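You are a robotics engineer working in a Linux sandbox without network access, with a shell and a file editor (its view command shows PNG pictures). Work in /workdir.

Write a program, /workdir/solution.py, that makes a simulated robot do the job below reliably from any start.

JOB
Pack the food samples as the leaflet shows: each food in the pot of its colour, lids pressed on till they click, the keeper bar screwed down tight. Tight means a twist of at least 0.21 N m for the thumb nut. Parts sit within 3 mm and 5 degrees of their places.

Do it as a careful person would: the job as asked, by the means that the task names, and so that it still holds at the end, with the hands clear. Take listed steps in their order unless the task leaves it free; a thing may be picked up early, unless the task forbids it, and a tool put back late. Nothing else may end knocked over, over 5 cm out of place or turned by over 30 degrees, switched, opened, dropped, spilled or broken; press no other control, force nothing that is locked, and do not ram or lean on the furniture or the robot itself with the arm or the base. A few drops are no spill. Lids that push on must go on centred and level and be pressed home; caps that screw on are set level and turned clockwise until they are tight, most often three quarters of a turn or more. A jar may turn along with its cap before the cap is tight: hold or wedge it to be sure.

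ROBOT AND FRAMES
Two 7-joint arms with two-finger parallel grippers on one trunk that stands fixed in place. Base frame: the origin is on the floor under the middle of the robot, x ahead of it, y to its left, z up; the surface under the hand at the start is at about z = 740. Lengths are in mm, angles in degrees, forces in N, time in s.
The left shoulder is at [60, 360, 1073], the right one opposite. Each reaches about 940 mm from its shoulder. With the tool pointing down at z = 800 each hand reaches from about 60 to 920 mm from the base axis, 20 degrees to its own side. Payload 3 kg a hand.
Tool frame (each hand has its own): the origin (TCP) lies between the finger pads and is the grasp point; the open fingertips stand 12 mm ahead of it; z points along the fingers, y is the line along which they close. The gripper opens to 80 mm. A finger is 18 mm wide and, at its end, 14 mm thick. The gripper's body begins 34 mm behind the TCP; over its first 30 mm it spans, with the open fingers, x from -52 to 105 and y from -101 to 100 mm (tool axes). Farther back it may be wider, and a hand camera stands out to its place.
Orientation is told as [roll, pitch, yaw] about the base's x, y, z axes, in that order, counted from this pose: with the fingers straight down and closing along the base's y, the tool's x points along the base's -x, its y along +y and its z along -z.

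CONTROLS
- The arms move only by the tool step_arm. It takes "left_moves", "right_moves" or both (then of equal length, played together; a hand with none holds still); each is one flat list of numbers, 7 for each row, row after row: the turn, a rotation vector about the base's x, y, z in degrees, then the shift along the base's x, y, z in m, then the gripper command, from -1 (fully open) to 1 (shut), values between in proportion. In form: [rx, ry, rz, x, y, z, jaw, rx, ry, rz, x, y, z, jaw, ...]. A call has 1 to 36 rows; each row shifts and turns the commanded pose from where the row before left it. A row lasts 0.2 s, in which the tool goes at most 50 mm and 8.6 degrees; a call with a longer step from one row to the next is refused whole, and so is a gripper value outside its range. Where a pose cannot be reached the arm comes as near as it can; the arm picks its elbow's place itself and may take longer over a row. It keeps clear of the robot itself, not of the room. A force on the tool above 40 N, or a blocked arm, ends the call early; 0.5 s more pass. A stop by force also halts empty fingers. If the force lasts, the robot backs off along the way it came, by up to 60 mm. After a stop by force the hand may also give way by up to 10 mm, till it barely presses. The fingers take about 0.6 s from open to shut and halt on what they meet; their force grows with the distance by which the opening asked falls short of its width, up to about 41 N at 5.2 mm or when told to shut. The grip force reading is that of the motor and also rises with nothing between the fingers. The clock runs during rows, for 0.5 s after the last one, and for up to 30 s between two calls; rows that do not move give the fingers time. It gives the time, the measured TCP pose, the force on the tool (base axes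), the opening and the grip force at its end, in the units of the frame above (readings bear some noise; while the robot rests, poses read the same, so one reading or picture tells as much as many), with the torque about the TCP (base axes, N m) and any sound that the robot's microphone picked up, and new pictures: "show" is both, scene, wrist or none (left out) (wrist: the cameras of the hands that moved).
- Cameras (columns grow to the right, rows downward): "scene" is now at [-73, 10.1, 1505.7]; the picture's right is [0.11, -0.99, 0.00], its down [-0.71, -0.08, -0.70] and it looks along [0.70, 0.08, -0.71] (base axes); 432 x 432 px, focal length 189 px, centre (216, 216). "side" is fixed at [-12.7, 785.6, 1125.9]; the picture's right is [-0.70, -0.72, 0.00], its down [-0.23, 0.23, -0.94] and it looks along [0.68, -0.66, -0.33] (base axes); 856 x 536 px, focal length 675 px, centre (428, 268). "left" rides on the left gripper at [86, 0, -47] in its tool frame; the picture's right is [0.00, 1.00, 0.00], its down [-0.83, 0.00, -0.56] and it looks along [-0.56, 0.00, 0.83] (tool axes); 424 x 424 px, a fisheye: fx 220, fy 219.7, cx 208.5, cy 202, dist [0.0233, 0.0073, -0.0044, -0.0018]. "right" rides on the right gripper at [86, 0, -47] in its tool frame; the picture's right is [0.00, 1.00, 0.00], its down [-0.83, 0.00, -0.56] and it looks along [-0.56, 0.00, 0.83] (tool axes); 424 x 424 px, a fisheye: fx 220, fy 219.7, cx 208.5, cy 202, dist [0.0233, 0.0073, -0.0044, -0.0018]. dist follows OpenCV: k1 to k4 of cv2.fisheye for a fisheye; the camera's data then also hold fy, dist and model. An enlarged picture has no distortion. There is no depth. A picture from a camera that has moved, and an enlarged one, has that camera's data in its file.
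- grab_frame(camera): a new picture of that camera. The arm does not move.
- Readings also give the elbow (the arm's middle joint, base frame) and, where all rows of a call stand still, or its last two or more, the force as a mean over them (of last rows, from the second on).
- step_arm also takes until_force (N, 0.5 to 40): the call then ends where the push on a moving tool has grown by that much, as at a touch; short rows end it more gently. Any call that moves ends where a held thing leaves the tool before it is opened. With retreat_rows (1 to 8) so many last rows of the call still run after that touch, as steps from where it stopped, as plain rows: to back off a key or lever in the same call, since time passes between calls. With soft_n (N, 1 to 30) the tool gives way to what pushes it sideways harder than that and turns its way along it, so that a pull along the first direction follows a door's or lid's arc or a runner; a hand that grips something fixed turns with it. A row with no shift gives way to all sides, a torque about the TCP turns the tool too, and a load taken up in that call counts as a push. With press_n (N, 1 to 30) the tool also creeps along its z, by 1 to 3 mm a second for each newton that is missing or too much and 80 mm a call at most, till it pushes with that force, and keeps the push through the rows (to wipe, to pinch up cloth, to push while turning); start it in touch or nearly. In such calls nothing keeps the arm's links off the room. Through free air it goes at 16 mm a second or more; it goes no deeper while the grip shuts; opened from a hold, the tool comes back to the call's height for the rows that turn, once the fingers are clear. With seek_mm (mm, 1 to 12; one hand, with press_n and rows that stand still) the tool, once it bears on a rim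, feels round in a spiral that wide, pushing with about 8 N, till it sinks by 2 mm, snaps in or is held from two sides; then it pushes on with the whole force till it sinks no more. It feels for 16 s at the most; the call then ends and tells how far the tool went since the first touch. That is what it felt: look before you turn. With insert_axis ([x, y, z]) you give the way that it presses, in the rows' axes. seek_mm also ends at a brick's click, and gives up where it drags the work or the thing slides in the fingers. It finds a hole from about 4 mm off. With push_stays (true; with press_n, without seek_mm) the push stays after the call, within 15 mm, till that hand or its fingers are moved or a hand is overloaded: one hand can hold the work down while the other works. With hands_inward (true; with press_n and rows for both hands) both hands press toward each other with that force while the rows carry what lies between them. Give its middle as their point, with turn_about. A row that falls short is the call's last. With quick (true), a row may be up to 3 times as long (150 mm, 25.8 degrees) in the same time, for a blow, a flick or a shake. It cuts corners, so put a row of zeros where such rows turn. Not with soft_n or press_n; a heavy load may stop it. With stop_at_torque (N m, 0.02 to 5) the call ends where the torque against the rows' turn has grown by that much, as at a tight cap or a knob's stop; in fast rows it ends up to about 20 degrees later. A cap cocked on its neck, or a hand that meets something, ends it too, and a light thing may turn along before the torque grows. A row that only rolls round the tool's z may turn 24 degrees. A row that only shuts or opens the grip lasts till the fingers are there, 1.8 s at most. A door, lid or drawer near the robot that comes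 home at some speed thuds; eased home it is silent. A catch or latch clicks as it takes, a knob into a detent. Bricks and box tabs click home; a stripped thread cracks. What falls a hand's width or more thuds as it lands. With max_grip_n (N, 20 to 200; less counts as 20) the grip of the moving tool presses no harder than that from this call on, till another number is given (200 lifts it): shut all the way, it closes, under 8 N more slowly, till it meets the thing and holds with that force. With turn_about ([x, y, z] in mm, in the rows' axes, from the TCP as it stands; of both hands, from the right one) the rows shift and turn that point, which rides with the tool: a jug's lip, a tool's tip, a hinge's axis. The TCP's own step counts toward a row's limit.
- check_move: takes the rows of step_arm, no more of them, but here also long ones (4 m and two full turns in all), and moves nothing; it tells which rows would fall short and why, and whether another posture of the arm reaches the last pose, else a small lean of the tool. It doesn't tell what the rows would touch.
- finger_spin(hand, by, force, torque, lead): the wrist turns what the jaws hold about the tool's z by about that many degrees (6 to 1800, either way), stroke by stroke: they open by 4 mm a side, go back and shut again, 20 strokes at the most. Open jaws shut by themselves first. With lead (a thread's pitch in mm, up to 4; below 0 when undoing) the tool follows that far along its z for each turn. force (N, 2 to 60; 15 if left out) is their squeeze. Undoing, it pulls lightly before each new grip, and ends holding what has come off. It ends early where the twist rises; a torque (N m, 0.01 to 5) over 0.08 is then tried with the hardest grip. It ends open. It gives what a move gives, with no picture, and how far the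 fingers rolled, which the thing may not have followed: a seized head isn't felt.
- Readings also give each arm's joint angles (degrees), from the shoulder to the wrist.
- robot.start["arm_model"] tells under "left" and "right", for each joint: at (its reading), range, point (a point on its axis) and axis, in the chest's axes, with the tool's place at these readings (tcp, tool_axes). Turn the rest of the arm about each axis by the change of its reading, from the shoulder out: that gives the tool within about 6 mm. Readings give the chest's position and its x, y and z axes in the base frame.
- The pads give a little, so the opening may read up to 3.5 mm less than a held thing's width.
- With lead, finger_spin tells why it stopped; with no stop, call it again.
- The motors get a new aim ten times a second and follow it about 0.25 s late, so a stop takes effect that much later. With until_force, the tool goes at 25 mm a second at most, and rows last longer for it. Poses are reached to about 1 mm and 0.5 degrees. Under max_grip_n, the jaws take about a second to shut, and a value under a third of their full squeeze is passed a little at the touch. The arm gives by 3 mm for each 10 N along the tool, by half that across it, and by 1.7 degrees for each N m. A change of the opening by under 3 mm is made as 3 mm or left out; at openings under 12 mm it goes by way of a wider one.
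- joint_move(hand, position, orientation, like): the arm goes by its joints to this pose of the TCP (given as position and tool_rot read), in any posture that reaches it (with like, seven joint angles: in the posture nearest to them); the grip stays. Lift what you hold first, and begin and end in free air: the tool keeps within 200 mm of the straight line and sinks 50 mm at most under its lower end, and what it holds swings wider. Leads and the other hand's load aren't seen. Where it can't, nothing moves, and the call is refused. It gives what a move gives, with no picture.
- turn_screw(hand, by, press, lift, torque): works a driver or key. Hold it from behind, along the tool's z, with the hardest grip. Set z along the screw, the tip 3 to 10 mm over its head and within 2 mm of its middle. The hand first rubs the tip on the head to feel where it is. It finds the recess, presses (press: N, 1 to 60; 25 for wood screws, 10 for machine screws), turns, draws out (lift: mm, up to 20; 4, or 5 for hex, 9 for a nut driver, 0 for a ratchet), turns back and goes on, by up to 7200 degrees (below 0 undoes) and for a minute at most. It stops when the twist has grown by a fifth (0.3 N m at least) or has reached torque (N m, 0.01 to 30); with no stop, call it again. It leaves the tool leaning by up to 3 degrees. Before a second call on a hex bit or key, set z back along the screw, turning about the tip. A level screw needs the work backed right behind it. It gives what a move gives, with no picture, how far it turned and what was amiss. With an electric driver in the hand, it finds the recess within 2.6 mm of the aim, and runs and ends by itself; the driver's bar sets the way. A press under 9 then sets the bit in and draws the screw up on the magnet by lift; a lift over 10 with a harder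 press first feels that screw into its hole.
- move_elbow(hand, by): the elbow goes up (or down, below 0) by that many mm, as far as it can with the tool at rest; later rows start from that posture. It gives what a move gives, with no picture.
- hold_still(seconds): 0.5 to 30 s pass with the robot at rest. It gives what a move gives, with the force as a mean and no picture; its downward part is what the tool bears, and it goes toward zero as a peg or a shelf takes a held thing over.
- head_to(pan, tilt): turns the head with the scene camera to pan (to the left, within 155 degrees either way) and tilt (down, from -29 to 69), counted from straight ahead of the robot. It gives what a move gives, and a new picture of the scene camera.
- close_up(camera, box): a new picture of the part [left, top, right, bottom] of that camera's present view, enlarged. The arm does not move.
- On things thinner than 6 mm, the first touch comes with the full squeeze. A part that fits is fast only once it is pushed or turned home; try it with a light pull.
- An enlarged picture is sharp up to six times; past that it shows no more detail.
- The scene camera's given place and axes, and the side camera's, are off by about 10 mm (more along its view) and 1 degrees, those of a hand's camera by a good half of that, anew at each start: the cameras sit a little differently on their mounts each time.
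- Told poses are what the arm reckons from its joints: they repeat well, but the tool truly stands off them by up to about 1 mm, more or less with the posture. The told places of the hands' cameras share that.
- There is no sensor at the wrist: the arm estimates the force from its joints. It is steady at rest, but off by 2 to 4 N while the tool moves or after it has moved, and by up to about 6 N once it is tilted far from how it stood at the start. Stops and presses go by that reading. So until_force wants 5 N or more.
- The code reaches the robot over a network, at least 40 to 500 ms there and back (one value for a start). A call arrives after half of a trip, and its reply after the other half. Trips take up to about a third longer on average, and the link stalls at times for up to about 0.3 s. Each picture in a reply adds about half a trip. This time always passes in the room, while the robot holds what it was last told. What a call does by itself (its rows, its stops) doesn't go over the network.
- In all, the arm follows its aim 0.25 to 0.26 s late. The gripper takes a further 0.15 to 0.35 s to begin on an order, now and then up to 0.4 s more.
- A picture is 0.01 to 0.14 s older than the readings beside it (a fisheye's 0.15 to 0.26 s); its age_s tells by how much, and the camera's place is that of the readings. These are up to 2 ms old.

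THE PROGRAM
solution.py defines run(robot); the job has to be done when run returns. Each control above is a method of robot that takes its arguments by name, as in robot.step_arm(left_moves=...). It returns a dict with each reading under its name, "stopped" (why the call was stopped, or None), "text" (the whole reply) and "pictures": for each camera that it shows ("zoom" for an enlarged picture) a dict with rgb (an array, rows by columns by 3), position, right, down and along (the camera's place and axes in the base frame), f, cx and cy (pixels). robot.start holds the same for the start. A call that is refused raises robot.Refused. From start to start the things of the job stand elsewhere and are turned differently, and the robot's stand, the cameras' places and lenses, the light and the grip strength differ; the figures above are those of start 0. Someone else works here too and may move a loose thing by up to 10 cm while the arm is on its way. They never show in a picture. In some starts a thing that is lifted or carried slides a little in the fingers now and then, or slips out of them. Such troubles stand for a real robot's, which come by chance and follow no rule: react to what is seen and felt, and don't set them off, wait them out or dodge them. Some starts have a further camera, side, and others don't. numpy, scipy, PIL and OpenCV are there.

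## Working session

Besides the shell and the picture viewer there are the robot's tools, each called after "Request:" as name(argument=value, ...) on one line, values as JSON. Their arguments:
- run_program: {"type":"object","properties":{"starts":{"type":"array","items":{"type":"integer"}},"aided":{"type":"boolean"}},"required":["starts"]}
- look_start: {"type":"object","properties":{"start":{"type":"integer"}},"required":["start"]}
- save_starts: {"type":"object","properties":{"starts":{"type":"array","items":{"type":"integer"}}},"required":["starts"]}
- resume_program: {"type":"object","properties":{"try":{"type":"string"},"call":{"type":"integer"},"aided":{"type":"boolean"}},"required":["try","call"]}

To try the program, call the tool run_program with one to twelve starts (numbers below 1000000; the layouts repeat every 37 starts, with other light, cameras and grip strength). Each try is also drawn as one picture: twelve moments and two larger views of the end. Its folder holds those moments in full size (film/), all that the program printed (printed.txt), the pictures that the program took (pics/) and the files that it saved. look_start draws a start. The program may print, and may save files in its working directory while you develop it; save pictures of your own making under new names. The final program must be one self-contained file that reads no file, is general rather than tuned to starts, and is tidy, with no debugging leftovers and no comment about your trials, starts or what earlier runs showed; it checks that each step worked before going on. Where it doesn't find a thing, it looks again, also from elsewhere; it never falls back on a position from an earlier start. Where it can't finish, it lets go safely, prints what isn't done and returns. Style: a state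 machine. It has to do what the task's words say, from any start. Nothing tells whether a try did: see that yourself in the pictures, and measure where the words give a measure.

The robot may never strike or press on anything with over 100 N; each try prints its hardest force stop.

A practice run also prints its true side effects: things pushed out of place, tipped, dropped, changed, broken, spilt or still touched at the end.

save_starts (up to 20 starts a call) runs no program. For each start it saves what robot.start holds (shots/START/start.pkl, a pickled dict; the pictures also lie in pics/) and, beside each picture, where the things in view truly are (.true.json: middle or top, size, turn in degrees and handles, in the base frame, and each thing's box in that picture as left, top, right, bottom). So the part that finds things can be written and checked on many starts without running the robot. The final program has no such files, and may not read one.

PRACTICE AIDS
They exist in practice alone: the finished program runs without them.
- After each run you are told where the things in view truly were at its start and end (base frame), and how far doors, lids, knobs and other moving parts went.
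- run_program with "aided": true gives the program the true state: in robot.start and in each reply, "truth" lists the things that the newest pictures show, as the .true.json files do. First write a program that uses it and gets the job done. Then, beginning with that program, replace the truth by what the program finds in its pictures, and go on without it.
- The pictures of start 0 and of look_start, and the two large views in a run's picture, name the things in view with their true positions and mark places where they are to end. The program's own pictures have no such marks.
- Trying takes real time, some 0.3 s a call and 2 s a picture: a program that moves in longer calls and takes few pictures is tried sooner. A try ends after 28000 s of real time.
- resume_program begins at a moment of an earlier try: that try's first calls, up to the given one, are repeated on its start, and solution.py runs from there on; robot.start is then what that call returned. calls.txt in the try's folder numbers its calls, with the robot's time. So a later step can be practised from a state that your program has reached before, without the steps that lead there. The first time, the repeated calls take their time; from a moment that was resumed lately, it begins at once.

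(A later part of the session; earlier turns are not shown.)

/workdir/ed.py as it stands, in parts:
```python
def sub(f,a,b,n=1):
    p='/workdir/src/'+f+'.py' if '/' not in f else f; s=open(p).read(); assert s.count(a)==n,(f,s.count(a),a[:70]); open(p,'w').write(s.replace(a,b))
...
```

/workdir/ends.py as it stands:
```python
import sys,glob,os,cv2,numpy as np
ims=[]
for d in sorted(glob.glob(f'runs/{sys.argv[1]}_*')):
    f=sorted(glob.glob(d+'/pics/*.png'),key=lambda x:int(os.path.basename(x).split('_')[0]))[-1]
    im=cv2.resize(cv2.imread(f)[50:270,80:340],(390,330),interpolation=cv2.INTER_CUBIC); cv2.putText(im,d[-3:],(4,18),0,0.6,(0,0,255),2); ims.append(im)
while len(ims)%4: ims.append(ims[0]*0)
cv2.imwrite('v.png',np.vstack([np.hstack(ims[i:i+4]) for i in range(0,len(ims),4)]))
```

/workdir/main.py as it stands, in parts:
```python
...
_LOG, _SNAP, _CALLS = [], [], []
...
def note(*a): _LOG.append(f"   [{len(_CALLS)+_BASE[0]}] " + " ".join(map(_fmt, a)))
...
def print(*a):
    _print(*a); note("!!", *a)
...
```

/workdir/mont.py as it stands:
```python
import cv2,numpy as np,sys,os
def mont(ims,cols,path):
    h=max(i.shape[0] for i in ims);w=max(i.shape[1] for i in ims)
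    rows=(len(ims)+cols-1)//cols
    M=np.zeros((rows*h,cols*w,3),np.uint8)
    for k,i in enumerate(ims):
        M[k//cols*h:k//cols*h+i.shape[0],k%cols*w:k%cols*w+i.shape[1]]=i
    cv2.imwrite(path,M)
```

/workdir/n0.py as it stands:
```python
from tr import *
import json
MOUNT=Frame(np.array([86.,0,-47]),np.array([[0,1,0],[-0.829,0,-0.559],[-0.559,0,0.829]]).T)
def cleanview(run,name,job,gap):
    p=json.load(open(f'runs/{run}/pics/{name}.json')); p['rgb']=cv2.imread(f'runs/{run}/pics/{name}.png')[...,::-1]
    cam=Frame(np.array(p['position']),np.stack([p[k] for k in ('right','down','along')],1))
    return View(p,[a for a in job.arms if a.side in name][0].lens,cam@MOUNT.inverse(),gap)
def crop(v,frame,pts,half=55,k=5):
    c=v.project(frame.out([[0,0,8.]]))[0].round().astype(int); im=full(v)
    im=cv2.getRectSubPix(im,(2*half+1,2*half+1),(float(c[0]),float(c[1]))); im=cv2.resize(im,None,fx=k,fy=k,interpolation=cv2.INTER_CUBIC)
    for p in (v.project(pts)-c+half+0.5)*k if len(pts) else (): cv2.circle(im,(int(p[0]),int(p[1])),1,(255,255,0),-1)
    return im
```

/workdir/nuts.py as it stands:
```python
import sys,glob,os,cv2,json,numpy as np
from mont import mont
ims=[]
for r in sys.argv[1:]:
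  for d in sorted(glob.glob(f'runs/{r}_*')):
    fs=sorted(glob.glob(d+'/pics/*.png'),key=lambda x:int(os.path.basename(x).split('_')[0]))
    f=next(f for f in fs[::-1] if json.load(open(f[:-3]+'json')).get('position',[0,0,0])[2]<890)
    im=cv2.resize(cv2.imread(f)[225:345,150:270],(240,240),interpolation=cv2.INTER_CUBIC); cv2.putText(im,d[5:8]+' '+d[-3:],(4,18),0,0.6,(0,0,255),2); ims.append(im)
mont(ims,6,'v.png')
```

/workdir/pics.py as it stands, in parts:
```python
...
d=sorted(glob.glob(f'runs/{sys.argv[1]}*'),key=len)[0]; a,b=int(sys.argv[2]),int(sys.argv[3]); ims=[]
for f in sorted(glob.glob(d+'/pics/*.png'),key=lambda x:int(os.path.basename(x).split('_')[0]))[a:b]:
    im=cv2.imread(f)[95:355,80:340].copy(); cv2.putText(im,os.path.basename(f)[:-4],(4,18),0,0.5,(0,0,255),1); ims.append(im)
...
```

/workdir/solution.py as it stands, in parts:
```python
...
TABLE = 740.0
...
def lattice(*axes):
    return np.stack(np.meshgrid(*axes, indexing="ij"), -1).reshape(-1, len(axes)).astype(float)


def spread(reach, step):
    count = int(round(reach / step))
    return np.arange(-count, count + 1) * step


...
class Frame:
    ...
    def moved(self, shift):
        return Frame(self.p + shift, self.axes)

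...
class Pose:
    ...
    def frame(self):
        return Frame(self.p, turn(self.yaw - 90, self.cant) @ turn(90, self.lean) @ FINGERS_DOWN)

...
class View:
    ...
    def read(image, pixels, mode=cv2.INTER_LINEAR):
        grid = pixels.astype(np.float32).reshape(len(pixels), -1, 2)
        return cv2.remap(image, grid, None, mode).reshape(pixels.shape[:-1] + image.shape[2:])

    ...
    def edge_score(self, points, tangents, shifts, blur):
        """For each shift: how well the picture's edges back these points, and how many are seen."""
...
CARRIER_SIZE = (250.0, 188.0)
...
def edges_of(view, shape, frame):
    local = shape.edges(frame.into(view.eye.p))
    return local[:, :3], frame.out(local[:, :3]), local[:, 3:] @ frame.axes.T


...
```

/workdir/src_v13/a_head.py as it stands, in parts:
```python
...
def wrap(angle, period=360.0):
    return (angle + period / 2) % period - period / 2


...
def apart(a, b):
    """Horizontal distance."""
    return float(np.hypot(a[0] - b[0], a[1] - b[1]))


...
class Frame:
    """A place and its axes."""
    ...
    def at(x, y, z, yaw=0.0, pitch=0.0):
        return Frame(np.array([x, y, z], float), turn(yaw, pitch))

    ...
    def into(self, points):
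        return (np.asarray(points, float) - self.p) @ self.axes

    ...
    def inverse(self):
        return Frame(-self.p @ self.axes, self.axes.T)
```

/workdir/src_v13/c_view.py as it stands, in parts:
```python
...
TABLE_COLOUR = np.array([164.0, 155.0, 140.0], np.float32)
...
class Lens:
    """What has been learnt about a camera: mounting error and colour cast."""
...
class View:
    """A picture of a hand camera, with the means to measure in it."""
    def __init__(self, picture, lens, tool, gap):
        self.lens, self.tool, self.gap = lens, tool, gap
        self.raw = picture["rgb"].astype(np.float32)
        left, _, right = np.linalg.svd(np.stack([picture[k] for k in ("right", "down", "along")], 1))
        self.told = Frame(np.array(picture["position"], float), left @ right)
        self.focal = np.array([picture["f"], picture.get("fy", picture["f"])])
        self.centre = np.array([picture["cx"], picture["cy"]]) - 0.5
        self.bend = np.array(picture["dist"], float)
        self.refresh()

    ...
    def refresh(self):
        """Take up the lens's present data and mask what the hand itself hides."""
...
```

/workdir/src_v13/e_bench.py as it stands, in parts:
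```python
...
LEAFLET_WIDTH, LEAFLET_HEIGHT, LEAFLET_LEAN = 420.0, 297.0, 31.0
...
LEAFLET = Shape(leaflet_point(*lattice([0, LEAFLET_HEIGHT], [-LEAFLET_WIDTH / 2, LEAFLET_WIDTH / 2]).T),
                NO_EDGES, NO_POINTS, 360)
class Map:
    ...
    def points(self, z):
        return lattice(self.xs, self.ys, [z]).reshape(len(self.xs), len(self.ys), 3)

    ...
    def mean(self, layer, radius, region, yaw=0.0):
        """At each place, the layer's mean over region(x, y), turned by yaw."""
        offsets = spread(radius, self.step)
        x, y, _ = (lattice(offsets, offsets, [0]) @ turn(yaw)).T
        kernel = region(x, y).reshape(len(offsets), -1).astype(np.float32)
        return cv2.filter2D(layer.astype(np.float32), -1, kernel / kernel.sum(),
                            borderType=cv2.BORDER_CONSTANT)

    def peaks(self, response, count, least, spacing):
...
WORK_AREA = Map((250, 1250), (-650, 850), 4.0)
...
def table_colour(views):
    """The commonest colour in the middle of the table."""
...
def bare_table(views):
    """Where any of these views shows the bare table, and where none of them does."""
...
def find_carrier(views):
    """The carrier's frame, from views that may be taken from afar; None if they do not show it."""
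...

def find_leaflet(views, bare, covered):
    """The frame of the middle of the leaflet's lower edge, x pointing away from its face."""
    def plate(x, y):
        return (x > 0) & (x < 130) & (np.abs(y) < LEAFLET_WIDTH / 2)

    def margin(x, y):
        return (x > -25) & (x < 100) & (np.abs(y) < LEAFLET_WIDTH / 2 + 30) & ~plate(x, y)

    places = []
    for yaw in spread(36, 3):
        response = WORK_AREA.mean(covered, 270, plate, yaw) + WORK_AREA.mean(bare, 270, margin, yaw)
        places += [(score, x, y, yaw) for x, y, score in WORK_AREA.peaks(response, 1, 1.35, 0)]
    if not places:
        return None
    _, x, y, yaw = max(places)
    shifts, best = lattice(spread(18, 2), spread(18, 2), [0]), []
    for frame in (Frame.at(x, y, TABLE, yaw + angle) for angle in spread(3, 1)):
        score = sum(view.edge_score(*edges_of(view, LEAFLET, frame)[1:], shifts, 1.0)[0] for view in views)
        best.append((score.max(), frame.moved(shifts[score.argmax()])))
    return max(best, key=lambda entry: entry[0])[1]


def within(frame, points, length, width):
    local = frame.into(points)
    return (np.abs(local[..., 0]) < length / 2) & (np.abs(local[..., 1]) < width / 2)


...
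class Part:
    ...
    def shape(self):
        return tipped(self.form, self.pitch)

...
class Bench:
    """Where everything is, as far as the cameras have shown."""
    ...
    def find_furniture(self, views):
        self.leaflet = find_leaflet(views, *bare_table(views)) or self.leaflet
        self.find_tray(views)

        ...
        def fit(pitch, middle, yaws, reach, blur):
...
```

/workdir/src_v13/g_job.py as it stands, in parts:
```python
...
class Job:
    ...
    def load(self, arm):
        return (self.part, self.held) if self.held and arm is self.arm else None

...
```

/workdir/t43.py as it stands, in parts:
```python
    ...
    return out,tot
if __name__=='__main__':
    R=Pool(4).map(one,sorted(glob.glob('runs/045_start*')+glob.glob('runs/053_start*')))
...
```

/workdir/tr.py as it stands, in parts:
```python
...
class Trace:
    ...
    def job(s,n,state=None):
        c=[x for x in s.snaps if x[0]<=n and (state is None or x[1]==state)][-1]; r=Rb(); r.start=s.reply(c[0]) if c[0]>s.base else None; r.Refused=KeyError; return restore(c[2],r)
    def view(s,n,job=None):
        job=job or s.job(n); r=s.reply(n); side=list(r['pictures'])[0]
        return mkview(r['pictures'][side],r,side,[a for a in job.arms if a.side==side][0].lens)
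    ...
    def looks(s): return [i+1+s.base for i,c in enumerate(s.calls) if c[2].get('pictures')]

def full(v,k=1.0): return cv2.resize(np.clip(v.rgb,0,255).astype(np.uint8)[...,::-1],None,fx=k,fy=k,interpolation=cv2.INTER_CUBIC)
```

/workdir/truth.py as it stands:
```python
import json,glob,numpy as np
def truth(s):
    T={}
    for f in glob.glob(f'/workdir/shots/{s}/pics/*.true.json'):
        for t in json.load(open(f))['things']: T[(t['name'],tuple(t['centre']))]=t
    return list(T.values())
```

Request:
run_program(starts=[235,234], aided=true)

```text
start 235: the program ran to its end; ended at 89 s after 37 calls; force stops 0; side effects: none; picture: runs/095_start235/film.png
truly, at the start (base frame, mm): sample carrier middle [566.0, 67.0, 782.0], turned -90.0 degrees; white sample pot middle [658.0, 527.0, 762.0], turned -127.0 degrees; rice ball middle [368.0, -297.0, 756.0], turned -75.0 degrees; brown sample pot middle [566.0, 540.0, 762.0], turned -88.0 degrees; chicken bite middle [436.0, -223.0, 755.0], turned -61.0 degrees; orange sample pot middle [727.0, 410.0, 762.0], turned -126.0 degrees; carrot round middle [365.0, -153.0, 755.0], turned -89.0 degrees; yellow sample pot middle [633.0, 298.0, 762.0], turned -176.0 degrees; small corn round middle [366.0, -225.0, 754.0], turned -82.0 degrees; green sample pot middle [455.0, 552.0, 762.0], turned 103.0 degrees; chayote cube middle [434.0, -151.0, 755.0], turned -68.0 degrees; red sample pot middle [639.0, 409.0, 762.0], turned 172.0 degrees; watermelon cube middle [438.0, -295.0, 755.0], turned -54.0 degrees; keeper bar middle [622.0, -234.0, 757.0], turned -87.0 degrees; pot lid middle [396.0, 118.0, 747.0], turned -41.0 degrees; pot lid middle [383.0, 362.0, 747.0], turned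 -98.0 degrees
truly, at the end (base frame, mm): sample carrier middle [566.0, 67.0, 782.0], turned -90.0 degrees; white sample pot middle [658.0, 527.0, 762.0], turned -127.0 degrees; rice ball middle [368.0, -297.0, 756.0], turned -75.0 degrees; brown sample pot middle [566.0, 540.0, 762.0], turned -88.0 degrees; chicken bite middle [436.0, -223.0, 755.0], turned -61.0 degrees; orange sample pot middle [727.0, 410.0, 762.0], turned -126.0 degrees; carrot round middle [365.0, -153.0, 755.0], turned -89.0 degrees; yellow sample pot middle [633.0, 298.0, 762.0], turned -176.0 degrees; small corn round middle [366.0, -225.0, 754.0], turned -82.0 degrees; green sample pot middle [455.0, 552.0, 762.0], turned 103.0 degrees; chayote cube middle [434.0, -151.0, 755.0], turned -68.0 degrees; red sample pot middle [639.0, 409.0, 762.0], turned 172.0 degrees; watermelon cube middle [438.0, -295.0, 755.0], turned -54.0 degrees; keeper bar middle [622.0, -234.0, 757.0], turned -87.0 degrees; pot lid middle [396.0, 118.0, 747.0], turned -41.0 degrees; pot lid middle [383.0, 362.0, 747.0], turned -98.0 degrees
approach: no arm can bring the orange pot to its place
approach: no arm can bring the orange pot to its place

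start 234: the program ran to its end; ended at 186 s after 78 calls; force stops 0; side effects: none; picture: runs/095_start234/film.png
truly, at the start (base frame, mm): sample carrier middle [682.0, 58.0, 782.0], turned -89.0 degrees; white sample pot middle [815.0, 307.0, 762.0], turned 96.0 degrees; rice ball middle [518.0, -289.0, 756.0], turned -80.0 degrees; brown sample pot middle [729.0, 260.0, 762.0], turned 162.0 degrees; chicken bite middle [593.0, -222.0, 755.0], turned -66.0 degrees; orange sample pot middle [937.0, 364.0, 762.0], turned -88.0 degrees; carrot round middle [528.0, -146.0, 755.0], turned -94.0 degrees; yellow sample pot middle [830.0, 165.0, 762.0], turned 70.0 degrees; small corn round middle [523.0, -217.0, 754.0], turned -87.0 degrees; green sample pot middle [623.0, 431.0, 762.0], turned -53.0 degrees; chayote cube middle [598.0, -151.0, 755.0], turned -73.0 degrees; red sample pot middle [728.0, 361.0, 762.0], turned 92.0 degrees; watermelon cube middle [588.0, -294.0, 755.0], turned -59.0 degrees; keeper bar middle [748.0, -221.0, 757.0], turned -74.0 degrees; pot lid middle [519.0, 317.0, 747.0], turned 34.0 degrees; pot lid middle [772.0, 479.0, 747.0], turned -140.0 degrees
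truly, at the end (base frame, mm): sample carrier middle [682.0, 58.0, 782.0], turned -89.0 degrees; white sample pot middle [815.0, 307.0, 762.0], turned 96.0 degrees; rice ball middle [518.0, -289.0, 756.0], turned -80.0 degrees; brown sample pot middle [729.0, 260.0, 762.0], turned 162.0 degrees; chicken bite middle [593.0, -222.0, 755.0], turned -66.0 degrees; orange sample pot middle [731.0, -22.0, 769.0], turned -44.0 degrees; carrot round middle [528.0, -146.0, 755.0], turned -94.0 degrees; yellow sample pot middle [830.0, 165.0, 762.0], turned 70.0 degrees; small corn round middle [523.0, -217.0, 754.0], turned -87.0 degrees; green sample pot middle [623.0, 431.0, 762.0], turned -53.0 degrees; chayote cube middle [598.0, -151.0, 755.0], turned -73.0 degrees; red sample pot middle [728.0, 361.0, 762.0], turned 92.0 degrees; watermelon cube middle [588.0, -294.0, 755.0], turned -59.0 degrees; keeper bar middle [748.0, -221.0, 757.0], turned -74.0 degrees; pot lid middle [519.0, 317.0, 747.0], turned 34.0 degrees; pot lid middle [772.0, 479.0, 747.0], turned -140.0 degrees
```

```bash
cd /workdir; cp final_v4.py solution.py; for s in 235 234; do grep -v "calib view" runs/095_start$s/log.txt | cut -c1-170 | head -24; done
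```

```text
[0] SURVEY  t=0
[16] CALIBRATE  t=25
   [24] calib right 0.19 [-0.91  3.99 -7.32 -0.13  0.32  0.33  0.4 ] [566.18  68.42 740.  ] -89.31
   [33] calib left 0.17 [10.54 -0.54  4.1  -0.41 -0.29 -0.    0.04] [566.76  67.39 740.  ] -89.47
[33] CHOOSE ('pot', 'orange') t=68
[33] APPROACH  t=68
   [33] !! approach: no arm can bring the orange pot to its place
[33] RECOVER  t=68
[33] CHOOSE ('pot', 'orange') t=68
[33] SEARCH  t=68
   [35] lost orange pot 0:[728. 410. 740.] y-0 0.69
   [35] make out orange pot 1 0:[728. 410. 740.] y-0 0.337 90:[725. 412. 740.] y-44 0.000 90:[725. 412. 740.] y138 0.000 180:[728. 410. 740.] y-0 0.000
[35] APPROACH  t=84
   [35] !! approach: no arm can bring the orange pot to its place
[35] RECOVER  t=84
[35] CHOOSE ('pot', 'orange') t=84
[35] SEARCH  t=84
   [37] lost orange pot 0:[728. 410. 740.] y-0 0.76
   [37] make out orange pot 1 0:[728. 410. 740.] y-0 0.358 90:[727. 414. 740.] y-48 0.000 90:[726. 412. 740.] y136 0.000 180:[728. 410. 740.] y-0 0.000
[37] APPROACH  t=89
[0] SURVEY  t=0
[16] CALIBRATE  t=32
   [26] calib right 0.19 [ 1.   -7.98  6.16 -0.28  0.02  0.12  0.23] [682.42  57.63 740.  ] -88.55
   [34] << move_elbow None left hand out of reach, approached as far as the arm can: row 1
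   [38] calib left 0.17 [-2.87 -1.1  -6.22 -0.48  0.23  0.43 -0.08] [681.62  58.12 740.  ] -88.45
[38] CHOOSE ('pot', 'orange') t=92
[38] APPROACH  t=92
   [38] plan orange pot 0 left 27.88 <[934. 365. 785.] y-162 l36> <[792. 562. 785.] y-120 l36> [794. 566. 740.]
   [40] score 0.74
   [40] sight orange pot [936.36 363.53 740.  ] [-0. -0.  0.] -0.00 True
[40] GRASP  t=109
   [42] support 0.90 96
   [42] sight orange pot [936.44 363.74 740.  ] [0.08 0.2  0.  ] -0.00 True
   [45] gripped 49.00 49.80 21.70 [0.07 0.24 0.2 ]
   [46] held [-23.53   0.22  38.88] [ 0.17 -0.95  0.  ] 0.00 0.91 77
[48] CARRY  t=125
   [50] in hand [-0.21 -0.19  0.33] 0.32 0.91 0.97 78 49.00
[50] SET_DOWN  t=128
   [52] set down -0.01 [-0.7 -1.2  3.7]
   [53] released [-0.8 -0.3  1.5] 64.90 
[55] APPROACH  t=140
   [55] plan orange pot 0 left 1.38 <[795. 566. 782.] y-30 l0> <[730. -23. 789.] y-28 l0> None
   [57] score 0.88
   [57] sight orange pot [794.9  566.49 740.  ] [ 0.   -0.01  0.  ] -0.00 True
```

```bash
cd /workdir; sed -n 135,180p src/e_bench.py; sed -n 257,400p src/e_bench.py; sed -n 545,610p src/e_bench.py; cat > n12.py <<'E'
from n0 import *
for r,c in (('095_start235',33),('095_start234',38)):
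    T=Trace(r); j=T.job(c,'APPROACH'); b=j.bench
    print(r,'leaflet',b.leaflet.p,b.leaflet.yaw,'tray',b.tray and b.tray.p,'stand',b.stand and b.stand.p)
    for p in b.parts: print('  ',p.name,p.frame and (p.frame.p.round(),round(p.frame.yaw)),p.pitch)
E
python3 build.py; cp final_v4.py solution.py; python3 n12.py
```

```text
    shifts, best = lattice(spread(18, 2), spread(18, 2), [0]), []
    for frame in (Frame.at(x, y, TABLE, yaw + angle) for angle in spread(3, 1)):
        score = sum(view.edge_score(*edges_of(view, LEAFLET, frame)[1:], shifts, 1.0)[0] for view in views)
        best.append((score.max(), frame.moved(shifts[score.argmax()])))
    return max(best, key=lambda entry: entry[0])[1]


def within(frame, points, length, width):
    local = frame.into(points)
    return (np.abs(local[..., 0]) < length / 2) & (np.abs(local[..., 1]) < width / 2)


def solid(shape):
    """Points over a part's sides and top, to test the hand's clearance against."""
    length, width, height = shape.size[0], shape.size[1], shape.hull[:, 2].max()
    if shape is BAR:
        return shape.hull
    if shape.pitch == 90:
        return np.vstack([shape.hull, shape.hull * [0, 1, 1]])
    radius = max(length, width) / 2 * (1.25 if shape.period == 90 else 1.0)
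    height += 1.8 * (shape is POT)
    levels = np.arange(height, 2, -13)
    return np.vstack([ring(radius, z, int(radius)) for z in levels] + [ring(radius / 2, height, 8)])


def seen_through(view, points, mouth, radius):
    """Which of these points show through a level, round mouth above them."""
    crossing = points + (view.eye.p - points) * ((mouth[2] - points[:, 2:]) / (view.eye.p[2] - points[:, 2:]))
    return np.linalg.norm(crossing - mouth, axis=1) < radius


def hollowness(view, end):
    """How much darker a pot's end is within its rim: 0 for its base, 1 for its mouth."""
    (inside, _), (rim, _) = view.colours(end.out(POT.skin * [1, 1, 0])), view.colours(end.out(ring(23.1, 0)))
    return float(np.clip(2.5 * (np.median(rim.max(1)) / max(np.median(inside, 0).max(), 1.0) - 1.15), 0, 1))


def collar_shows(view, frame):
    """Whether a near view of a nut that lies flat shows its collar, which belongs underneath, round the hole."""
    hole, collar = (Shape(NO_POINTS, ring_edge(radius, 16, 30), NO_POINTS) for radius in (4.3, 8.7))
    _, backing = best_backed([view], collar, search(view, hole, frame, 6), 0)
    note("collar", backing)
    return backing > 0.13


@dataclass(eq=False)


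Sighting = namedtuple("Sighting", "score name pitch frame distance")
Reading = namedtuple("Reading", "score pitch frame")


class Bench:
    """Where everything is, as far as the cameras have shown."""

    def __init__(self, shoulders):
        self.shoulders = shoulders
        self.carrier = self.leaflet = self.tray = self.stand = None
        self.spots = []         # places on the table top, each with how far it is known to reach round them
        self.pots = {c: Part(f"{c} pot", "pot", POT, c) for c in WELLS}
        self.foods = {c: Part(name, "food", shape, "rice" if c == "white" else c)
                      for c, (name, shape) in FOODS.items()}
        self.lids = [Part("lid", "lid", LID, "blue") for _ in WELLS]
        self.bar = Part("keeper bar", "bar", BAR, "white")
        self.nut = Part("thumb nut", "nut", NUT, "brass")
        self.parts = [*self.pots.values(), *self.foods.values(), *self.lids, self.bar, self.nut]

    def find_furniture(self, views):
        self.leaflet = find_leaflet(views, *bare_table(views)) or self.leaflet
        self.find_tray(views)

    def find_tray(self, views):
        bare, covered = bare_table(views)
        points = WORK_AREA.points(TABLE)
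        other = within(self.carrier, points, *CARRIER_SIZE)
        if self.leaflet:
            other |= within(self.leaflet @ Frame.at(250, 0, 0), points, 500, LEAFLET_WIDTH + 60)
        for _, x, y, yaw in WORK_AREA.rectangles(covered & ~other, bare, *TRAY_SIZE[:2], range(0, 180, 3), 1, 0.75):
            self.tray = Frame.at(x, y, TABLE, yaw)

    def loaded_carrier(self, view, frame):
        """The carrier's shape, with the edges of it and of its load that show were it at this frame."""
        eye, covered, marks = frame.into(view.eye.p), np.zeros_like(view.clear), []

        def uncovered(edges):
            return edges[view.read(covered, view.project(frame.out(edges[:, :3])), cv2.INTER_NEAREST) == 0]

        load = [(part, self.carrier.inverse() @ part.frame) for part in self.parts
                if part.seated and part.kind != "food"]
        for part, seat in sorted(load, key=lambda entry: (-round(entry[1].p[2]), apart(entry[1].p, eye))):
            edges = part.shape.marks if part.kind == "pot" else part.shape.edges(seat.into(eye))
            marks.append(uncovered(np.hstack([seat.out(edges[:, :3]), edges[:, 3:] @ seat.axes.T])))
            view.paint(covered, (frame @ seat).out(part.shape.hull), 1)
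        return replace(CARRIER, marks=np.vstack(marks + [uncovered(CARRIER.marks)]))

    def fit_carrier(self, view, reach, swing, blur):
        pixel = np.linalg.norm(self.carrier.out([0, 0, POT_RIM]) - view.eye.p) / view.focal[0]
        frame = search(view, self.loaded_carrier(view, self.carrier), self.carrier, reach,
                       spread(swing, blur), blur=blur)
        shape = self.loaded_carrier(view, frame)
        fit = refine(view, shape, search(view, shape, frame, 2 * blur, (-1, 0, 1)),
                     (5, 5, 0, 0, 0, 3), (3, 1.5, 1.5), agree=np.clip(0.8 / pixel, 0.8, 1.3))
        note("carrier", reach, fit.frame.p - self.carrier.p, fit.frame.yaw - self.carrier.yaw, fit.support, fit.count)
        return fit if fit.count > 60 else fit._replace(support=0.0)

    def locate_carrier(self, view):
        """Measure the carrier anew, also if it has been moved; its load goes along.  False if it is not seen."""
        fit = self.fit_carrier(view, 4, 1, 1.5)
        if fit.support < 0.55:
            fit = max(self.fit_carrier(view, 24, 6, 1.5), self.fit_carrier(view, 112, 36, 3.0),
                      key=lambda wider: wider.support)
        if fit.support < 0.55:
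            return False
        for part in self.parts:
            if part.seated:
                part.frame = fit.frame @ (self.carrier.inverse() @ part.frame)
        self.carrier = fit.frame
        return True

    @staticmethod
    def filled(view, pot):
        """Whether something brighter than its wall lies in the pot; None if the view does not tell."""
        floor = pot.frame.out(np.vstack([ring(radius, 25, 12) for radius in (4, 8, 12)]))
        (inside, seen), (wall, _), (rim, _) = (
            view.colours(points) for points in (floor, pot.frame.out(POT.skin), pot.frame.out(ring(23.1, 45))))
        seen &= seen_through(view, floor, pot.frame.out([0, 0, 45]), 19.5)
        if seen.sum() < 5:
            return None
        contrast = np.percentile(inside[seen].max(1), 70) - np.percentile(wall.max(1), 25)
        note("filled", pot.name, contrast / np.median(rim.max(1)), seen.sum())
        return bool(contrast > 0.16 * np.median(rim.max(1)))

    def floors(self, part, point):
        """Heights of what a loose part may rest on at this place."""
        if part.kind == "bar":
            heights = (BAR_RESTS, 0, CARRIER_TOP) if point[2] < TABLE + BAR_SEAT else (BAR_SEAT, PIN_TOP, STUD_TOP)
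            return [TABLE + height for height in heights[:2 + part.strayed]]
        if within(self.carrier, point, *CARRIER_SIZE):
            return [TABLE + CARRIER_TOP, TABLE + WELL_FLOOR]
        if self.tray and within(self.tray, point, TRAY_SIZE[0] - 16, TRAY_SIZE[1] - 16):
            return [TABLE + TRAY_FLOOR]
        return [TABLE]

    def find_spots(self, views):
        """Note where there is table top: among the things, and where it shows beside or behind them."""
        def depth(mask):
            return cv2.distanceTransform(np.pad(mask, 1).astype(np.uint8), cv2.DIST_L2, 5)[1:-1, 1:-1] * WORK_AREA.step

        things = np.array([part.frame.p for part in self.parts if part.frame] + [self.carrier.p])
        points = WORK_AREA.points(TABLE)
        corners = ((things - points[0, 0])[:, 1::-1] / WORK_AREA.step).astype(np.int32)
        among = cv2.fillConvexPoly(np.zeros(points.shape[:2], np.uint8), cv2.convexHull(corners), 1)
        outside = cv2.distanceTransform(1 - among, cv2.DIST_L2, 5) * WORK_AREA.step
        shown = bare_table(views)[0] & (outside < 300) & (points[..., 0] > things[:, 0].min())
        margins = depth((outside < 30) | shown)
        self.spots = [(spot, margin) for spot, margin in zip(points[::8, ::8].reshape(-1, 3), margins[::8, ::8].ravel())
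                      if margin > 30 and self.open_to_arms(spot)]

    def open_to_arms(self, point):
        """Whether a part could lie here: within reach, and not behind the leaflet."""
        hidden = self.leaflet and within(self.leaflet @ Frame.at(400, 0, 0), point, 800, LEAFLET_WIDTH)
        return not hidden and min(apart(point, shoulder) for shoulder in self.shoulders) < 930

    @staticmethod
    def likeness(view, part, frame):
        """How well the colours in and round the part's outline suit it, from 0 to 1."""
        shape, distance = part.shape, np.linalg.norm(frame.p - view.eye.p)
        rgb, seen = view.colours(frame.out(shape.skin))
        if seen.mean() < 0.4:
            return 0.0
        share, own = tinted(rgb, *part.tints)[seen].mean(), np.median(rgb[seen], 0)
        if shape is POT:
            rim, _ = view.colours(frame.out(ring(23.1, 45)))
            share = max(share, (distance < 260) * tinted(rim, f"rim {part.colour}").mean() * 0.8)
            return share * hollowness(view, frame.moved(45 * UP))
        facing = unit(frame.into(view.eye.p) - shape.middle) @ shape.axis
        if part.kind == "pot":
            end = frame @ Frame.at(*(shape.middle + np.sign(facing) * 22 * shape.axis), 0, part.pitch)
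            wrong = abs((facing > 0) - hollowness(view, end))
            plain = np.clip(2.5 * abs(facing) - 0.5, 0, 1)
            share = min(1.4 * share, 1.0) * (1 - 0.7 * (plain * wrong + (1 - plain) * 0.4))
        if part.kind == "lid" and part.pitch in (0, 180) and distance < 340:
            points = frame.out(ring(18.3, 2.2 if part.pitch else 12.2))
            window, seen = view.colours(points)
            seen &= seen_through(view, points, frame.out([0, 0, 13]), 23.5)
            share *= np.clip(1.1 - 2.5 * (tinted(window, "inside blue") & seen).mean(), 0, 1)
        if part.kind == "nut" and (abs(facing) > 0.5 or not part.pitch):
            depths = np.sign(facing) * np.array([2, 7, 12] if part.strayed else [7])
            hole, _ = view.colours(frame.out(shape.middle + np.outer(depths, shape.axis)))
            share *= 1.0 if hole.max(1).min() < 0.85 * own.max() else 0.3
                               key=lambda s: -s.score):
            group = next((g for g in groups if (g[0].name, g[0].pitch) == (sighting.name, sighting.pitch)
                          and apart(g[0].frame.p, sighting.frame.p) < 14), None)
            groups.append([sighting]) if group is None else group.append(sighting)
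        ranked = sorted((max(group, key=lambda s: s.score / (1 if s.pitch else s.distance))._replace(
            score=group[0].score + 0.2 * sum(s.score for s in group[1:])) for group in groups), key=lambda s: -s.score)
        if lost:
            note("lost", lost.name, *[f"{s.pitch}:{s.frame.p.round()} y{s.frame.yaw:.0f} {s.score:.2f}" for s in ranked if s.name == lost.name][:5])

        def stays(part):
            return [s for s in ranked if s.name == part.name and apart(s.frame.p, part.frame.p) < 20]

        def gone(part):
            return not stays(part) and any(view.shows(part.frame.out(part.shape.hull)) for view in views)

        def credible(sighting, part):
            if part.frame:
                return sighting.score > 0.6
            if lost and part.name == lost.name:
                return sighting.score > 0.5
            return sighting.score > 0.5 * bool(lost or len(views) == 1) and (
                part.kind != "food" or sighting.frame.p[2] == TABLE + TRAY_FLOOR)

        unknown = sorted((part for part in loose if part.frame is None), key=lambda part: part is not lost)
        moved = [part for part in loose if part.frame is not None and gone(part)]
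        for part in loose:
            if part.frame is not None and stays(part) and stays(part)[0].score > 0.45:
                best = stays(part)[0]
                if best.distance < part.seen_from or apart(best.frame.p, part.frame.p) > 8:
                    part.frame, part.seen_from = best.frame, best.distance
        for sighting in ranked:
            part = next((p for p in moved + unknown if p.name == sighting.name and credible(sighting, p)), None)
            if part and not any(
                    apart(other.frame.p, sighting.frame.p) < 0.8 * (other.radius + part.radius)
                    and sighting.frame.p[2] < TABLE + POT_RIM
                    for other in self.parts if other.frame is not None and other not in moved):
                part.frame, part.pitch, part.seen_from = sighting.frame, sighting.pitch, sighting.distance
                (moved if part in moved else unknown).remove(part)
        untouched = self.bar.frame and not all(lid.seated for lid in self.lids)
        if untouched and self.bar.frame.p[2] == TABLE + BAR_RESTS:      # the bar hides its stand
            self.stand = self.bar.frame

    def obstacles(self, *without):
        """Points over everything that stands on the table, but for these parts."""
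        posts = [lattice([x], [0], np.arange(top, CARRIER_TOP, -6)) + ring(4, 0, 6)[:, None]
                 for x, top in ((-41, PIN_TOP), (0, STUD_TOP), (41, PIN_TOP))]
        clouds = [self.carrier.out(post.reshape(-1, 3)) for post in posts]
        clouds.append(self.carrier.out(lattice(spread(125, 12.5), spread(94, 11.75), [CARRIER_TOP])))
        if self.leaflet:
            face = leaflet_point(*lattice(np.arange(0, LEAFLET_HEIGHT + 25, 13), spread(LEAFLET_WIDTH / 2 + 7, 15.5)).T)
            stand = lattice(np.arange(20, 170, 20), [-LEAFLET_WIDTH / 2 - 7, LEAFLET_WIDTH / 2 + 7], [6])
            clouds.append(self.leaflet.out(np.vstack([face, stand]) - [7, 0, 0]))
        if self.tray:
            rim = lattice(spread(TRAY_SIZE[0] / 2, 11.9), spread(TRAY_SIZE[1] / 2, 11.28), [TRAY_SIZE[2]])
            clouds.append(self.tray.out(rim[(np.abs(rim[:, :2]) > np.array(TRAY_SIZE[:2]) / 2 - 3).any(1)]))
        if self.stand:
            clouds.append(self.stand.out(np.vstack([lattice([-76, -66, 66, 76], spread(30, 10), [0]),
                                                    lattice(spread(60, 15), [-8, 8], [-8])])))
        clouds += [part.frame.out(solid(part.shape)) for part in self.parts
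                   if part.frame is not None and part not in without]
        return np.vstack(clouds)

095_start235 leaflet [480. 126. 740.] 0.0 tray [ 402. -226.  740.] stand [ 622.54 -234.43  752.  ]
   orange pot (array([727., 412., 740.]), 0) 0
   brown pot (array([567., 541., 740.]), 0) 0
   white pot (array([659., 528., 740.]), 0) 0
   red pot (array([640., 412., 740.]), 0) 0
   green pot (array([456., 553., 740.]), 0) 0
   yellow pot None 0
   carrot (array([ 365., -154.,  744.]), 0) 0
   chicken (array([ 437., -224.,  744.]), -65) 0
   rice (array([ 369., -297.,  744.]), 0) 0
   watermelon (array([ 440., -296.,  744.]), 36) 0
   chayote (array([ 436., -152.,  744.]), 23) 0
   corn (array([ 368., -226.,  744.]), 0) 0
   lid (array([537., 386., 740.]), 0) 0
   lid (array([396., 118., 740.]), 0) 0
   lid (array([346., 452., 740.]), 0) 0
   lid (array([383., 362., 740.]), 0) 0
   lid (array([411., 208., 740.]), 0) 0
   lid None 0
   keeper bar (array([ 623., -234.,  752.]), 93) 0
   thumb nut (array([397., -18., 740.]), 0) 0
095_start234 leaflet [912.  94. 740.] -7.0 tray [ 558. -222.  740.] stand None
   orange pot (array([938., 366., 740.]), 0) 0
   brown pot (array([730., 261., 740.]), 0) 0
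   white pot (array([816., 306., 740.]), 0) 0
   red pot (array([728., 361., 740.]), 0) 0
   green pot (array([622., 433., 740.]), 0) 0
   yellow pot (array([831., 165., 740.]), 0) 0
   carrot (array([ 529., -146.,  744.]), 0) 0
   chicken (array([ 593., -223.,  744.]), -74) 0
   rice (array([ 519., -290.,  744.]), 0) 0
   watermelon (array([ 588., -295.,  744.]), 30) 0
   chayote (array([ 598., -151.,  744.]), 17) 0
   corn (array([ 523., -218.,  744.]), 0) 0
   lid (array([518., 166., 740.]), 0) 0
   lid (array([519., 317., 740.]), 0) 0
   lid (array([524., 431., 740.]), 0) 0
   lid (array([649., 273., 740.]), 0) 0
   lid (array([772., 479., 740.]), 0) 0
   lid (array([601., 586., 740.]), 0) 0
   keeper bar (array([ 754., -222.,  740.]), 106) 0
   thumb nut (array([836., -75., 740.]), 0) 0
```

```bash
cd /workdir; cat > n13.py <<'E'
from n0 import *
T=Trace('095_start235'); j=T.job(33,'APPROACH'); vs=[T.view(k,j) for k in T.looks()[:6]]
bare,cov=bare_table(vs)
im=np.zeros(bare.shape+(3,),np.uint8); im[bare]=(120,200,220); im[cov]=(60,60,160)
im=cv2.resize(im[::-1,::-1],None,fx=1.7,fy=1.7,interpolation=cv2.INTER_NEAREST)
h=im.shape[0]; cv2.imwrite('v.png',np.hstack([im]+[cv2.resize(full(vs[k]),(h,h)) for k in (2,3)]))
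E
python3 n13.py; cat lf2.py | head -40
```

```text
from vis0 import *
from mont import mont
from truth import truth
ims=[]
for s in range(0,37):
    st=pickle.load(open(f'shots/{s}/start.pkl','rb'))
    c=Cam(st['pictures']['scene']); b=[t for t in truth(s) if t['name']=='sample carrier'][0]
    ims.append(ortho(c,750,150,-90,740,1300,900,6.5)[...,::-1])
mont(ims,8,'v.png')
```

View /workdir/v.png

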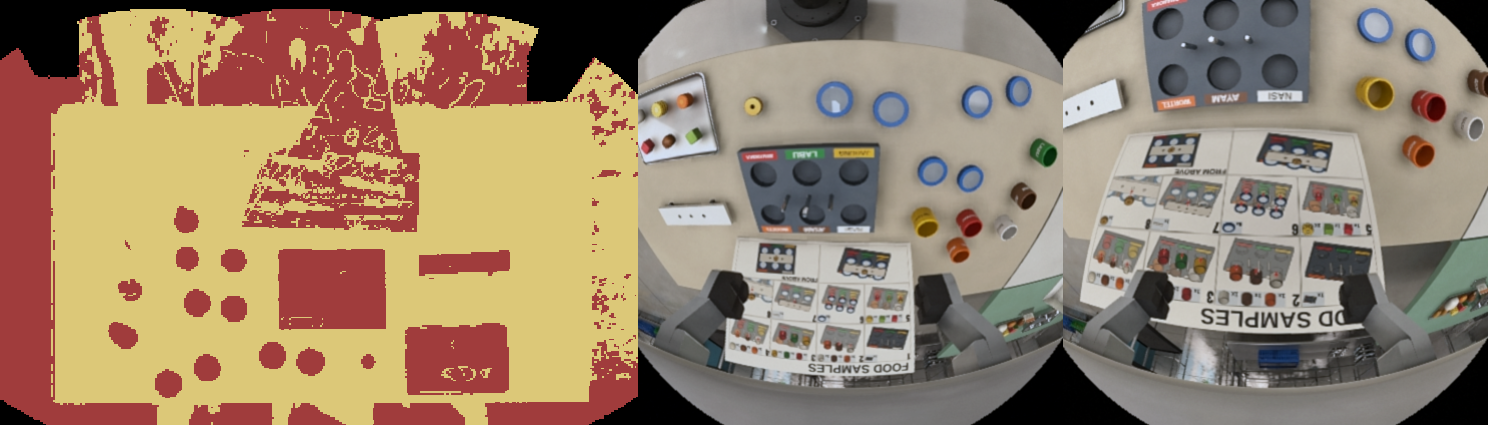

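```bash
cd /workdir; sed -n 1,141p src/c_view.py | grep -n "def \|table" ; grep -n "def edge_score" -A16 src/c_view.py; nproc; cat > n14.py <<'E'
from n0 import *
from multiprocessing import Pool
def survey(d):
    fs=sorted(glob.glob(d+'/pics/*.png'),key=lambda x:int(os.path.basename(x).split('_')[0]))
    fs=[f for f in fs if not os.path.basename(f).startswith('000')][:6]
    if [f.split('_')[-1][0] for f in fs]!=list('rrllll'): return None
    lens={'r':Lens(),'l':Lens()}; vs=[]
    for f in fs:
        p=json.load(open(f[:-3]+'json')); p['rgb']=cv2.imread(f)[...,::-1]
        if abs(p['position'][2]-1108)>8: return None
        cam=Frame(np.array(p['position']),np.stack([p[k] for k in ('right','down','along')],1))
        vs.append(View(p,lens[f.split('_')[-1][0]],cam@MOUNT.inverse(),80))
    lens['r'].gain=TABLE_COLOUR/table_colour(vs[:2]); lens['l'].gain=TABLE_COLOUR/table_colour(vs[2:])
    for v in vs: v.refresh()
    return vs
def dirs():
    out={}
    for d in sorted(glob.glob('runs/*')):
        if len(glob.glob(d+'/pics/*.png'))>12:
            fs=sorted(glob.glob(d+'/pics/*.png'),key=lambda x:int(os.path.basename(x).split('_')[0])); fs=[f for f in fs if not os.path.basename(f).startswith('000')][:6]
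            if [f.split('_')[-1][0] for f in fs]==list('rrllll'): out[int(d.split('start')[1])]=d
    return out
def one(a):
    s,d=a; vs=survey(d)
    if not vs: return None
    c=find_carrier(vs); b=Bench([np.array([60,360,1073.]),np.array([60,-360,1073.])]); b.carrier=c
    if c is None: return s,d,None,None,None
    b.find_furniture(vs); f=lambda x:x and (*x.p[:2],x.yaw)
    return s,d,f(c),f(b.leaflet),f(b.tray)
def report(R):
    for name,k,per in (('leaflet',3,360),('tray',4,180)):
        es=[]
        for r in R:
            g=np.array([q[k] for q in R if q[0]%37==r[0]%37 and q[k]])
            if not r[k]: print(name,r[0],'none'); continue
            e=np.array(r[k])-g; e[:,2]=wrap(e[:,2],per); e=np.median(e,0); es.append(np.abs(e))
            if np.hypot(*e[:2])>18 or abs(e[2])>4: print(name,r[0],e.round(),len(g))
        print(name,np.percentile(es,[50,90,100],axis=0).round(1).tolist())
if __name__=='__main__':
    cv2.setNumThreads(1)
    R=[r for r in Pool(4).map(one,sorted(dirs().items())) if r]; pickle.dump(R,open(sys.argv[1],'wb')); print(len(R)); report(R)
    L=np.array([[*(Frame.at(*r[3][:2],0,r[3][2]).into([*r[2][:2],0])[:2]),*r[3]] for r in R if r[3] and r[0]!=235]); print('carrier in leaflet, leaflet',L.min(0).round(),L.max(0).round())
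E
time OMP_NUM_THREADS=1 python3 n14.py lfA.pkl
```

```text
6:TINTS = {       # ranges of hue, saturation and value, with the table balanced to TABLE_COLOUR
18:    "brass": ((28, 62), (0.3, 1), (50, 999)), "table": ((21, 53), (0.09, 0.22), (80, 999))}
21:def tinted(rgb, *colours):
39:    def __init__(self, picture, lens, tool, gap):
49:    def mount(self, error):
53:    def refresh(self):
67:        table = rgb[seen & tinted(rgb, "table"), 0]
68:        if self.lens.gain is not None and len(table) > 100:
69:            exposure = float(np.clip(np.median(table) / TABLE_COLOUR[0], 0.7, 1.4))
72:    def paint(self, mask, cloud, value):
78:    def hide(self, cloud):
81:    def project(self, points):
90:    def read(image, pixels, mode=cv2.INTER_LINEAR):
94:    def sees(self, pixels):
97:    def shows(self, cloud):
101:    def colours(self, points):
106:    def directions(self, points, tangents):
112:    def edge_score(self, points, tangents, shifts, blur):
125:    def edges(self, points, tangents, reach):
112:    def edge_score(self, points, tangents, shifts, blur):
113-        """For each shift: how well the picture's edges back these points, and how many are seen."""
114-        if blur not in self.tensors:
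115-            gy, gx = np.gradient(cv2.GaussianBlur(self.rgb, (0, 0), blur) * blur, axis=(0, 1))
116-            self.tensors[blur] = np.dstack([(gx * gx).sum(2), (gx * gy).sum(2), (gy * gy).sum(2)])
117-        _, _, across = self.directions(points, tangents)
118-        pixels = self.project(points + shifts[:, None])
119-        tensor, seen = self.read(self.tensors[blur], pixels), self.sees(pixels)
120-        power = (tensor * np.stack([across[:, 0] ** 2, 2 * across.prod(1), across[:, 1] ** 2], 1)).sum(2)
121-        rest = tensor[..., 0] + tensor[..., 2] - power
122-        edge = np.maximum(np.sqrt(np.maximum(power, 0)) - 1.5 * np.sqrt(np.maximum(rest, 0)), 0)
123-        return (edge / (edge + 7.0) * seen).sum(1), seen.sum(1)
124-
125-    def edges(self, points, tangents, reach):
126-        """The nearest clear edge across each point: its pixel, normal and contrast (0: unseen)."""
127-        pixels, along, across = self.directions(points, tangents)
128-        offsets = spread(reach + 1.25, 0.25)
2
96
leaflet 87 [  0. -50.   1.] 3
leaflet 178 [-157. -211.    2.] 2
leaflet 184 [-298.   30.    0.] 3
leaflet 190 [-18. -10.   1.] 3
leaflet 198 [288. 298.   0.] 3
leaflet 215 [157. 211.  -2.] 2
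leaflet 235 [-230.    0.    0.] 3
leaflet [[3.0, 2.0, 0.0], [10.0, 6.0, 1.0], [298.0, 298.0, 3.0]]
tray 183 [0. 4. 6.] 3
tray [[2.0, 2.0, 0.0], [6.0, 8.0, 3.0], [12.0, 16.0, 6.0]]
carrier in leaflet, leaflet [-435. -366.  484.  -70.  -11.] [  89.  158. 1006.  450.   13.]
real	2m44.950s
user	5m19.230s
sys	0m6.669s
```

```bash
cd /workdir; cat > n15.py <<'E'
from n14 import *
from mont import mont
R={r[0]:r for r in pickle.load(open('lfA.pkl','rb'))}; ims=[]
for s in (87,178,215,184,198,190):
    vs=survey(R[s][1]); bare,cov=bare_table(vs)
    im=np.zeros(bare.shape+(3,),np.uint8); im[bare]=(120,200,220); im[cov]=(60,60,160)
    f=Frame.at(*R[s][3][:2],0,R[s][3][2]); q=f.out([[0,-210,0],[0,210,0],[130,210,0],[130,-210,0]])
    cv2.polylines(im,[((q[:,1::-1]-[-650,250])/4).astype(np.int32)],True,(255,0,0),1)
    im=im[::-1,::-1].copy(); cv2.putText(im,str(s),(4,18),0,0.6,(0,255,0),2); ims.append(im)
mont(ims,3,'v.png')
E
python3 n15.py
```

```text
(no output)
```

View /workdir/v.png

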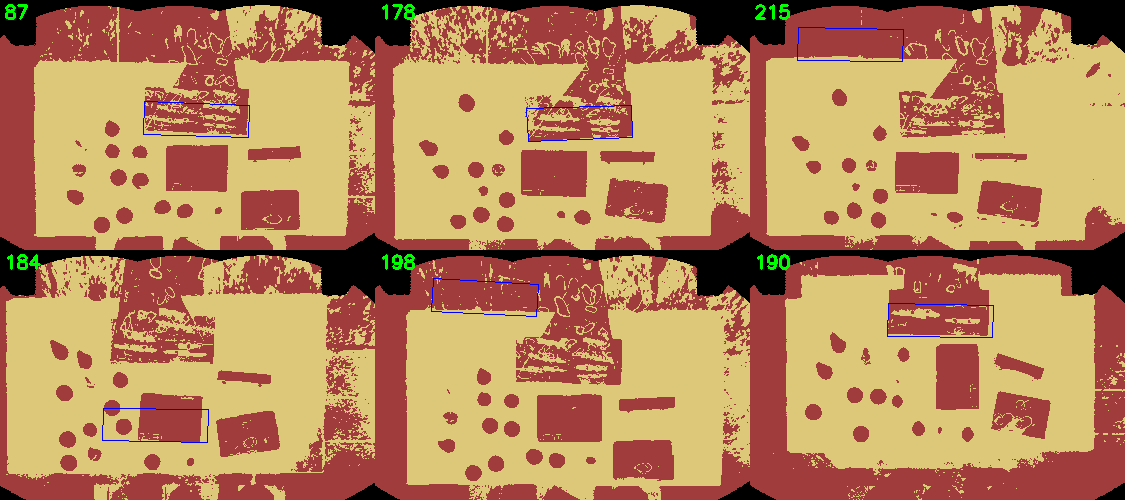

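```bash
cd /workdir; cat > e20.py <<'E'
from ed import *
s=open('src/e_bench.py').read()
a=s.index('def find_leaflet('); b=s.index('def within(')
s=s[:a]+'''def find_leaflet(views, carrier):
    """The frame of the middle of the leaflet's lower edge, x pointing away from its face; None if it is not seen."""
    def share(layer, yaw, near, far, right, left):
        return WORK_AREA.mean(layer, 270, lambda x, y: (near < x) & (x < far) & (right < y) & (y < left), yaw)

    def backing(frame):
        shifts = lattice(spread(24, 2), spread(24, 2), [0])
        score = sum(view.edge_score(*edges_of(view, LEAFLET, frame)[1:], shifts, 1.0)[0] for view in views)
        return score.max(), frame.moved(shifts[score.argmax()])

    bare, covered = bare_table(views)
    table = cv2.morphologyEx(bare.astype(np.uint8), cv2.MORPH_OPEN, np.ones((7, 7), np.uint8)) > 0
    paper = (bare | covered) & ~table       # between its pictures it may pass for the table
    other = within(carrier, WORK_AREA.points(TABLE), *CARRIER_SIZE)
    half, yaws = LEAFLET_WIDTH / 2, spread(36, 3)
    margins = ((-25, 0, -half, half), (0, 100, -half - 30, -half), (0, 100, half, half + 30))
    responses = np.array([share(paper & ~other, yaw, 0, 130, -half, half)
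                          + sum(share(bare, yaw, *margin) for margin in margins) / 3 for yaw in yaws])
    fits = []
    for x, y, _ in WORK_AREA.peaks(responses.max(0), 3, 1.5, 100):
        yaw = yaws[responses[:, WORK_AREA.xs == x, WORK_AREA.ys == y].argmax()]
        fits += [backing(Frame.at(x, y, TABLE, yaw + angle)) for angle in spread(3, 1)]
        note("leaflet", x, y, yaw, _, max(fit[0] for fit in fits[-7:]))
    return max(fits, key=lambda fit: fit[0])[1] if fits else None


'''+s[b:]
open('src/e_bench.py','w').write(s)
sub('e_bench','find_leaflet(views, *bare_table(views))','find_leaflet(views, self.carrier)')
E
python3 e20.py; python3 build.py; cp final_v4.py solution.py; cat > n16.py <<'E'
from n14 import *
A=pickle.load(open('lfA.pkl','rb'))
def two(r):
    vs=survey(r[1]); main._LOG.clear(); t=time.process_time(); l=find_leaflet(vs,Frame.at(*r[2][:2],TABLE,r[2][2]))
    return (*r[:3],l and (*l.p[:2],l.yaw),r[4],[[float(x) for x in m.split()[2:]] for m in main._LOG],time.process_time()-t)
if __name__=='__main__':
    cv2.setNumThreads(1)
    R=Pool(2).map(two,A); pickle.dump(R,open('lfB.pkl','wb')); report(R)
    first=np.array([r[5][0] for r in R if r[5]]); oth=np.array([c for r in R for c in r[5][1:]])
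    print('first resp,edge',np.percentile(first[:,3:],[0,5,50,100],axis=0).T,'others',len(oth),np.percentile(oth[:,3:],[50,95,100],axis=0).T,'time',max(r[6] for r in R))
    print([(r[0],r[5]) for r in R if len(r[5])>1 and max(c[4] for c in r[5][1:])>0.8*r[5][0][4]])
E
time OMP_NUM_THREADS=1 python3 n16.py
```

```text
leaflet 190 [-18. -10.   1.] 3
leaflet [[3.0, 2.0, 0.0], [9.0, 6.0, 1.0], [18.0, 10.0, 2.0]]
tray 183 [0. 4. 6.] 3
tray [[2.0, 2.0, 0.0], [6.0, 8.0, 3.0], [12.0, 16.0, 6.0]]
first resp,edge [[  1.87   1.89   1.95   1.99]
 [ 76.38  84.93 109.85 141.78]] others 192 [[ 1.65  1.72  1.77]
 [40.37 53.03 61.99]] time 1.224264147999996
[]
real	0m57.191s
user	1m50.739s
sys	0m1.804s
```

```bash
cd /workdir; python3 - <<'E'
from n0 import *
from truth import truth
R=pickle.load(open('lfB.pkl','rb')); es=[]
for r in R:
    t=[x for x in truth(r[0]%37) if x['name']=='sample carrier'][0]
    es.append([apart(t['centre'],r[2]),abs(wrap(t['yaw']-r[2][2]))])
print(np.max(es,0))
E
python3 nuts.py 094 2>&1 | tail -1; sed -i 's/f=next(f for f in fs\[::-1\] if \(.*\)<890)/f=next((f for f in fs[::-1] if \1<890),fs[-1])/' nuts.py; python3 nuts.py 094; cp v.png v2.png; python3 ends.py 094
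```

```text
[13.97  1.1 ]
StopIteration
```

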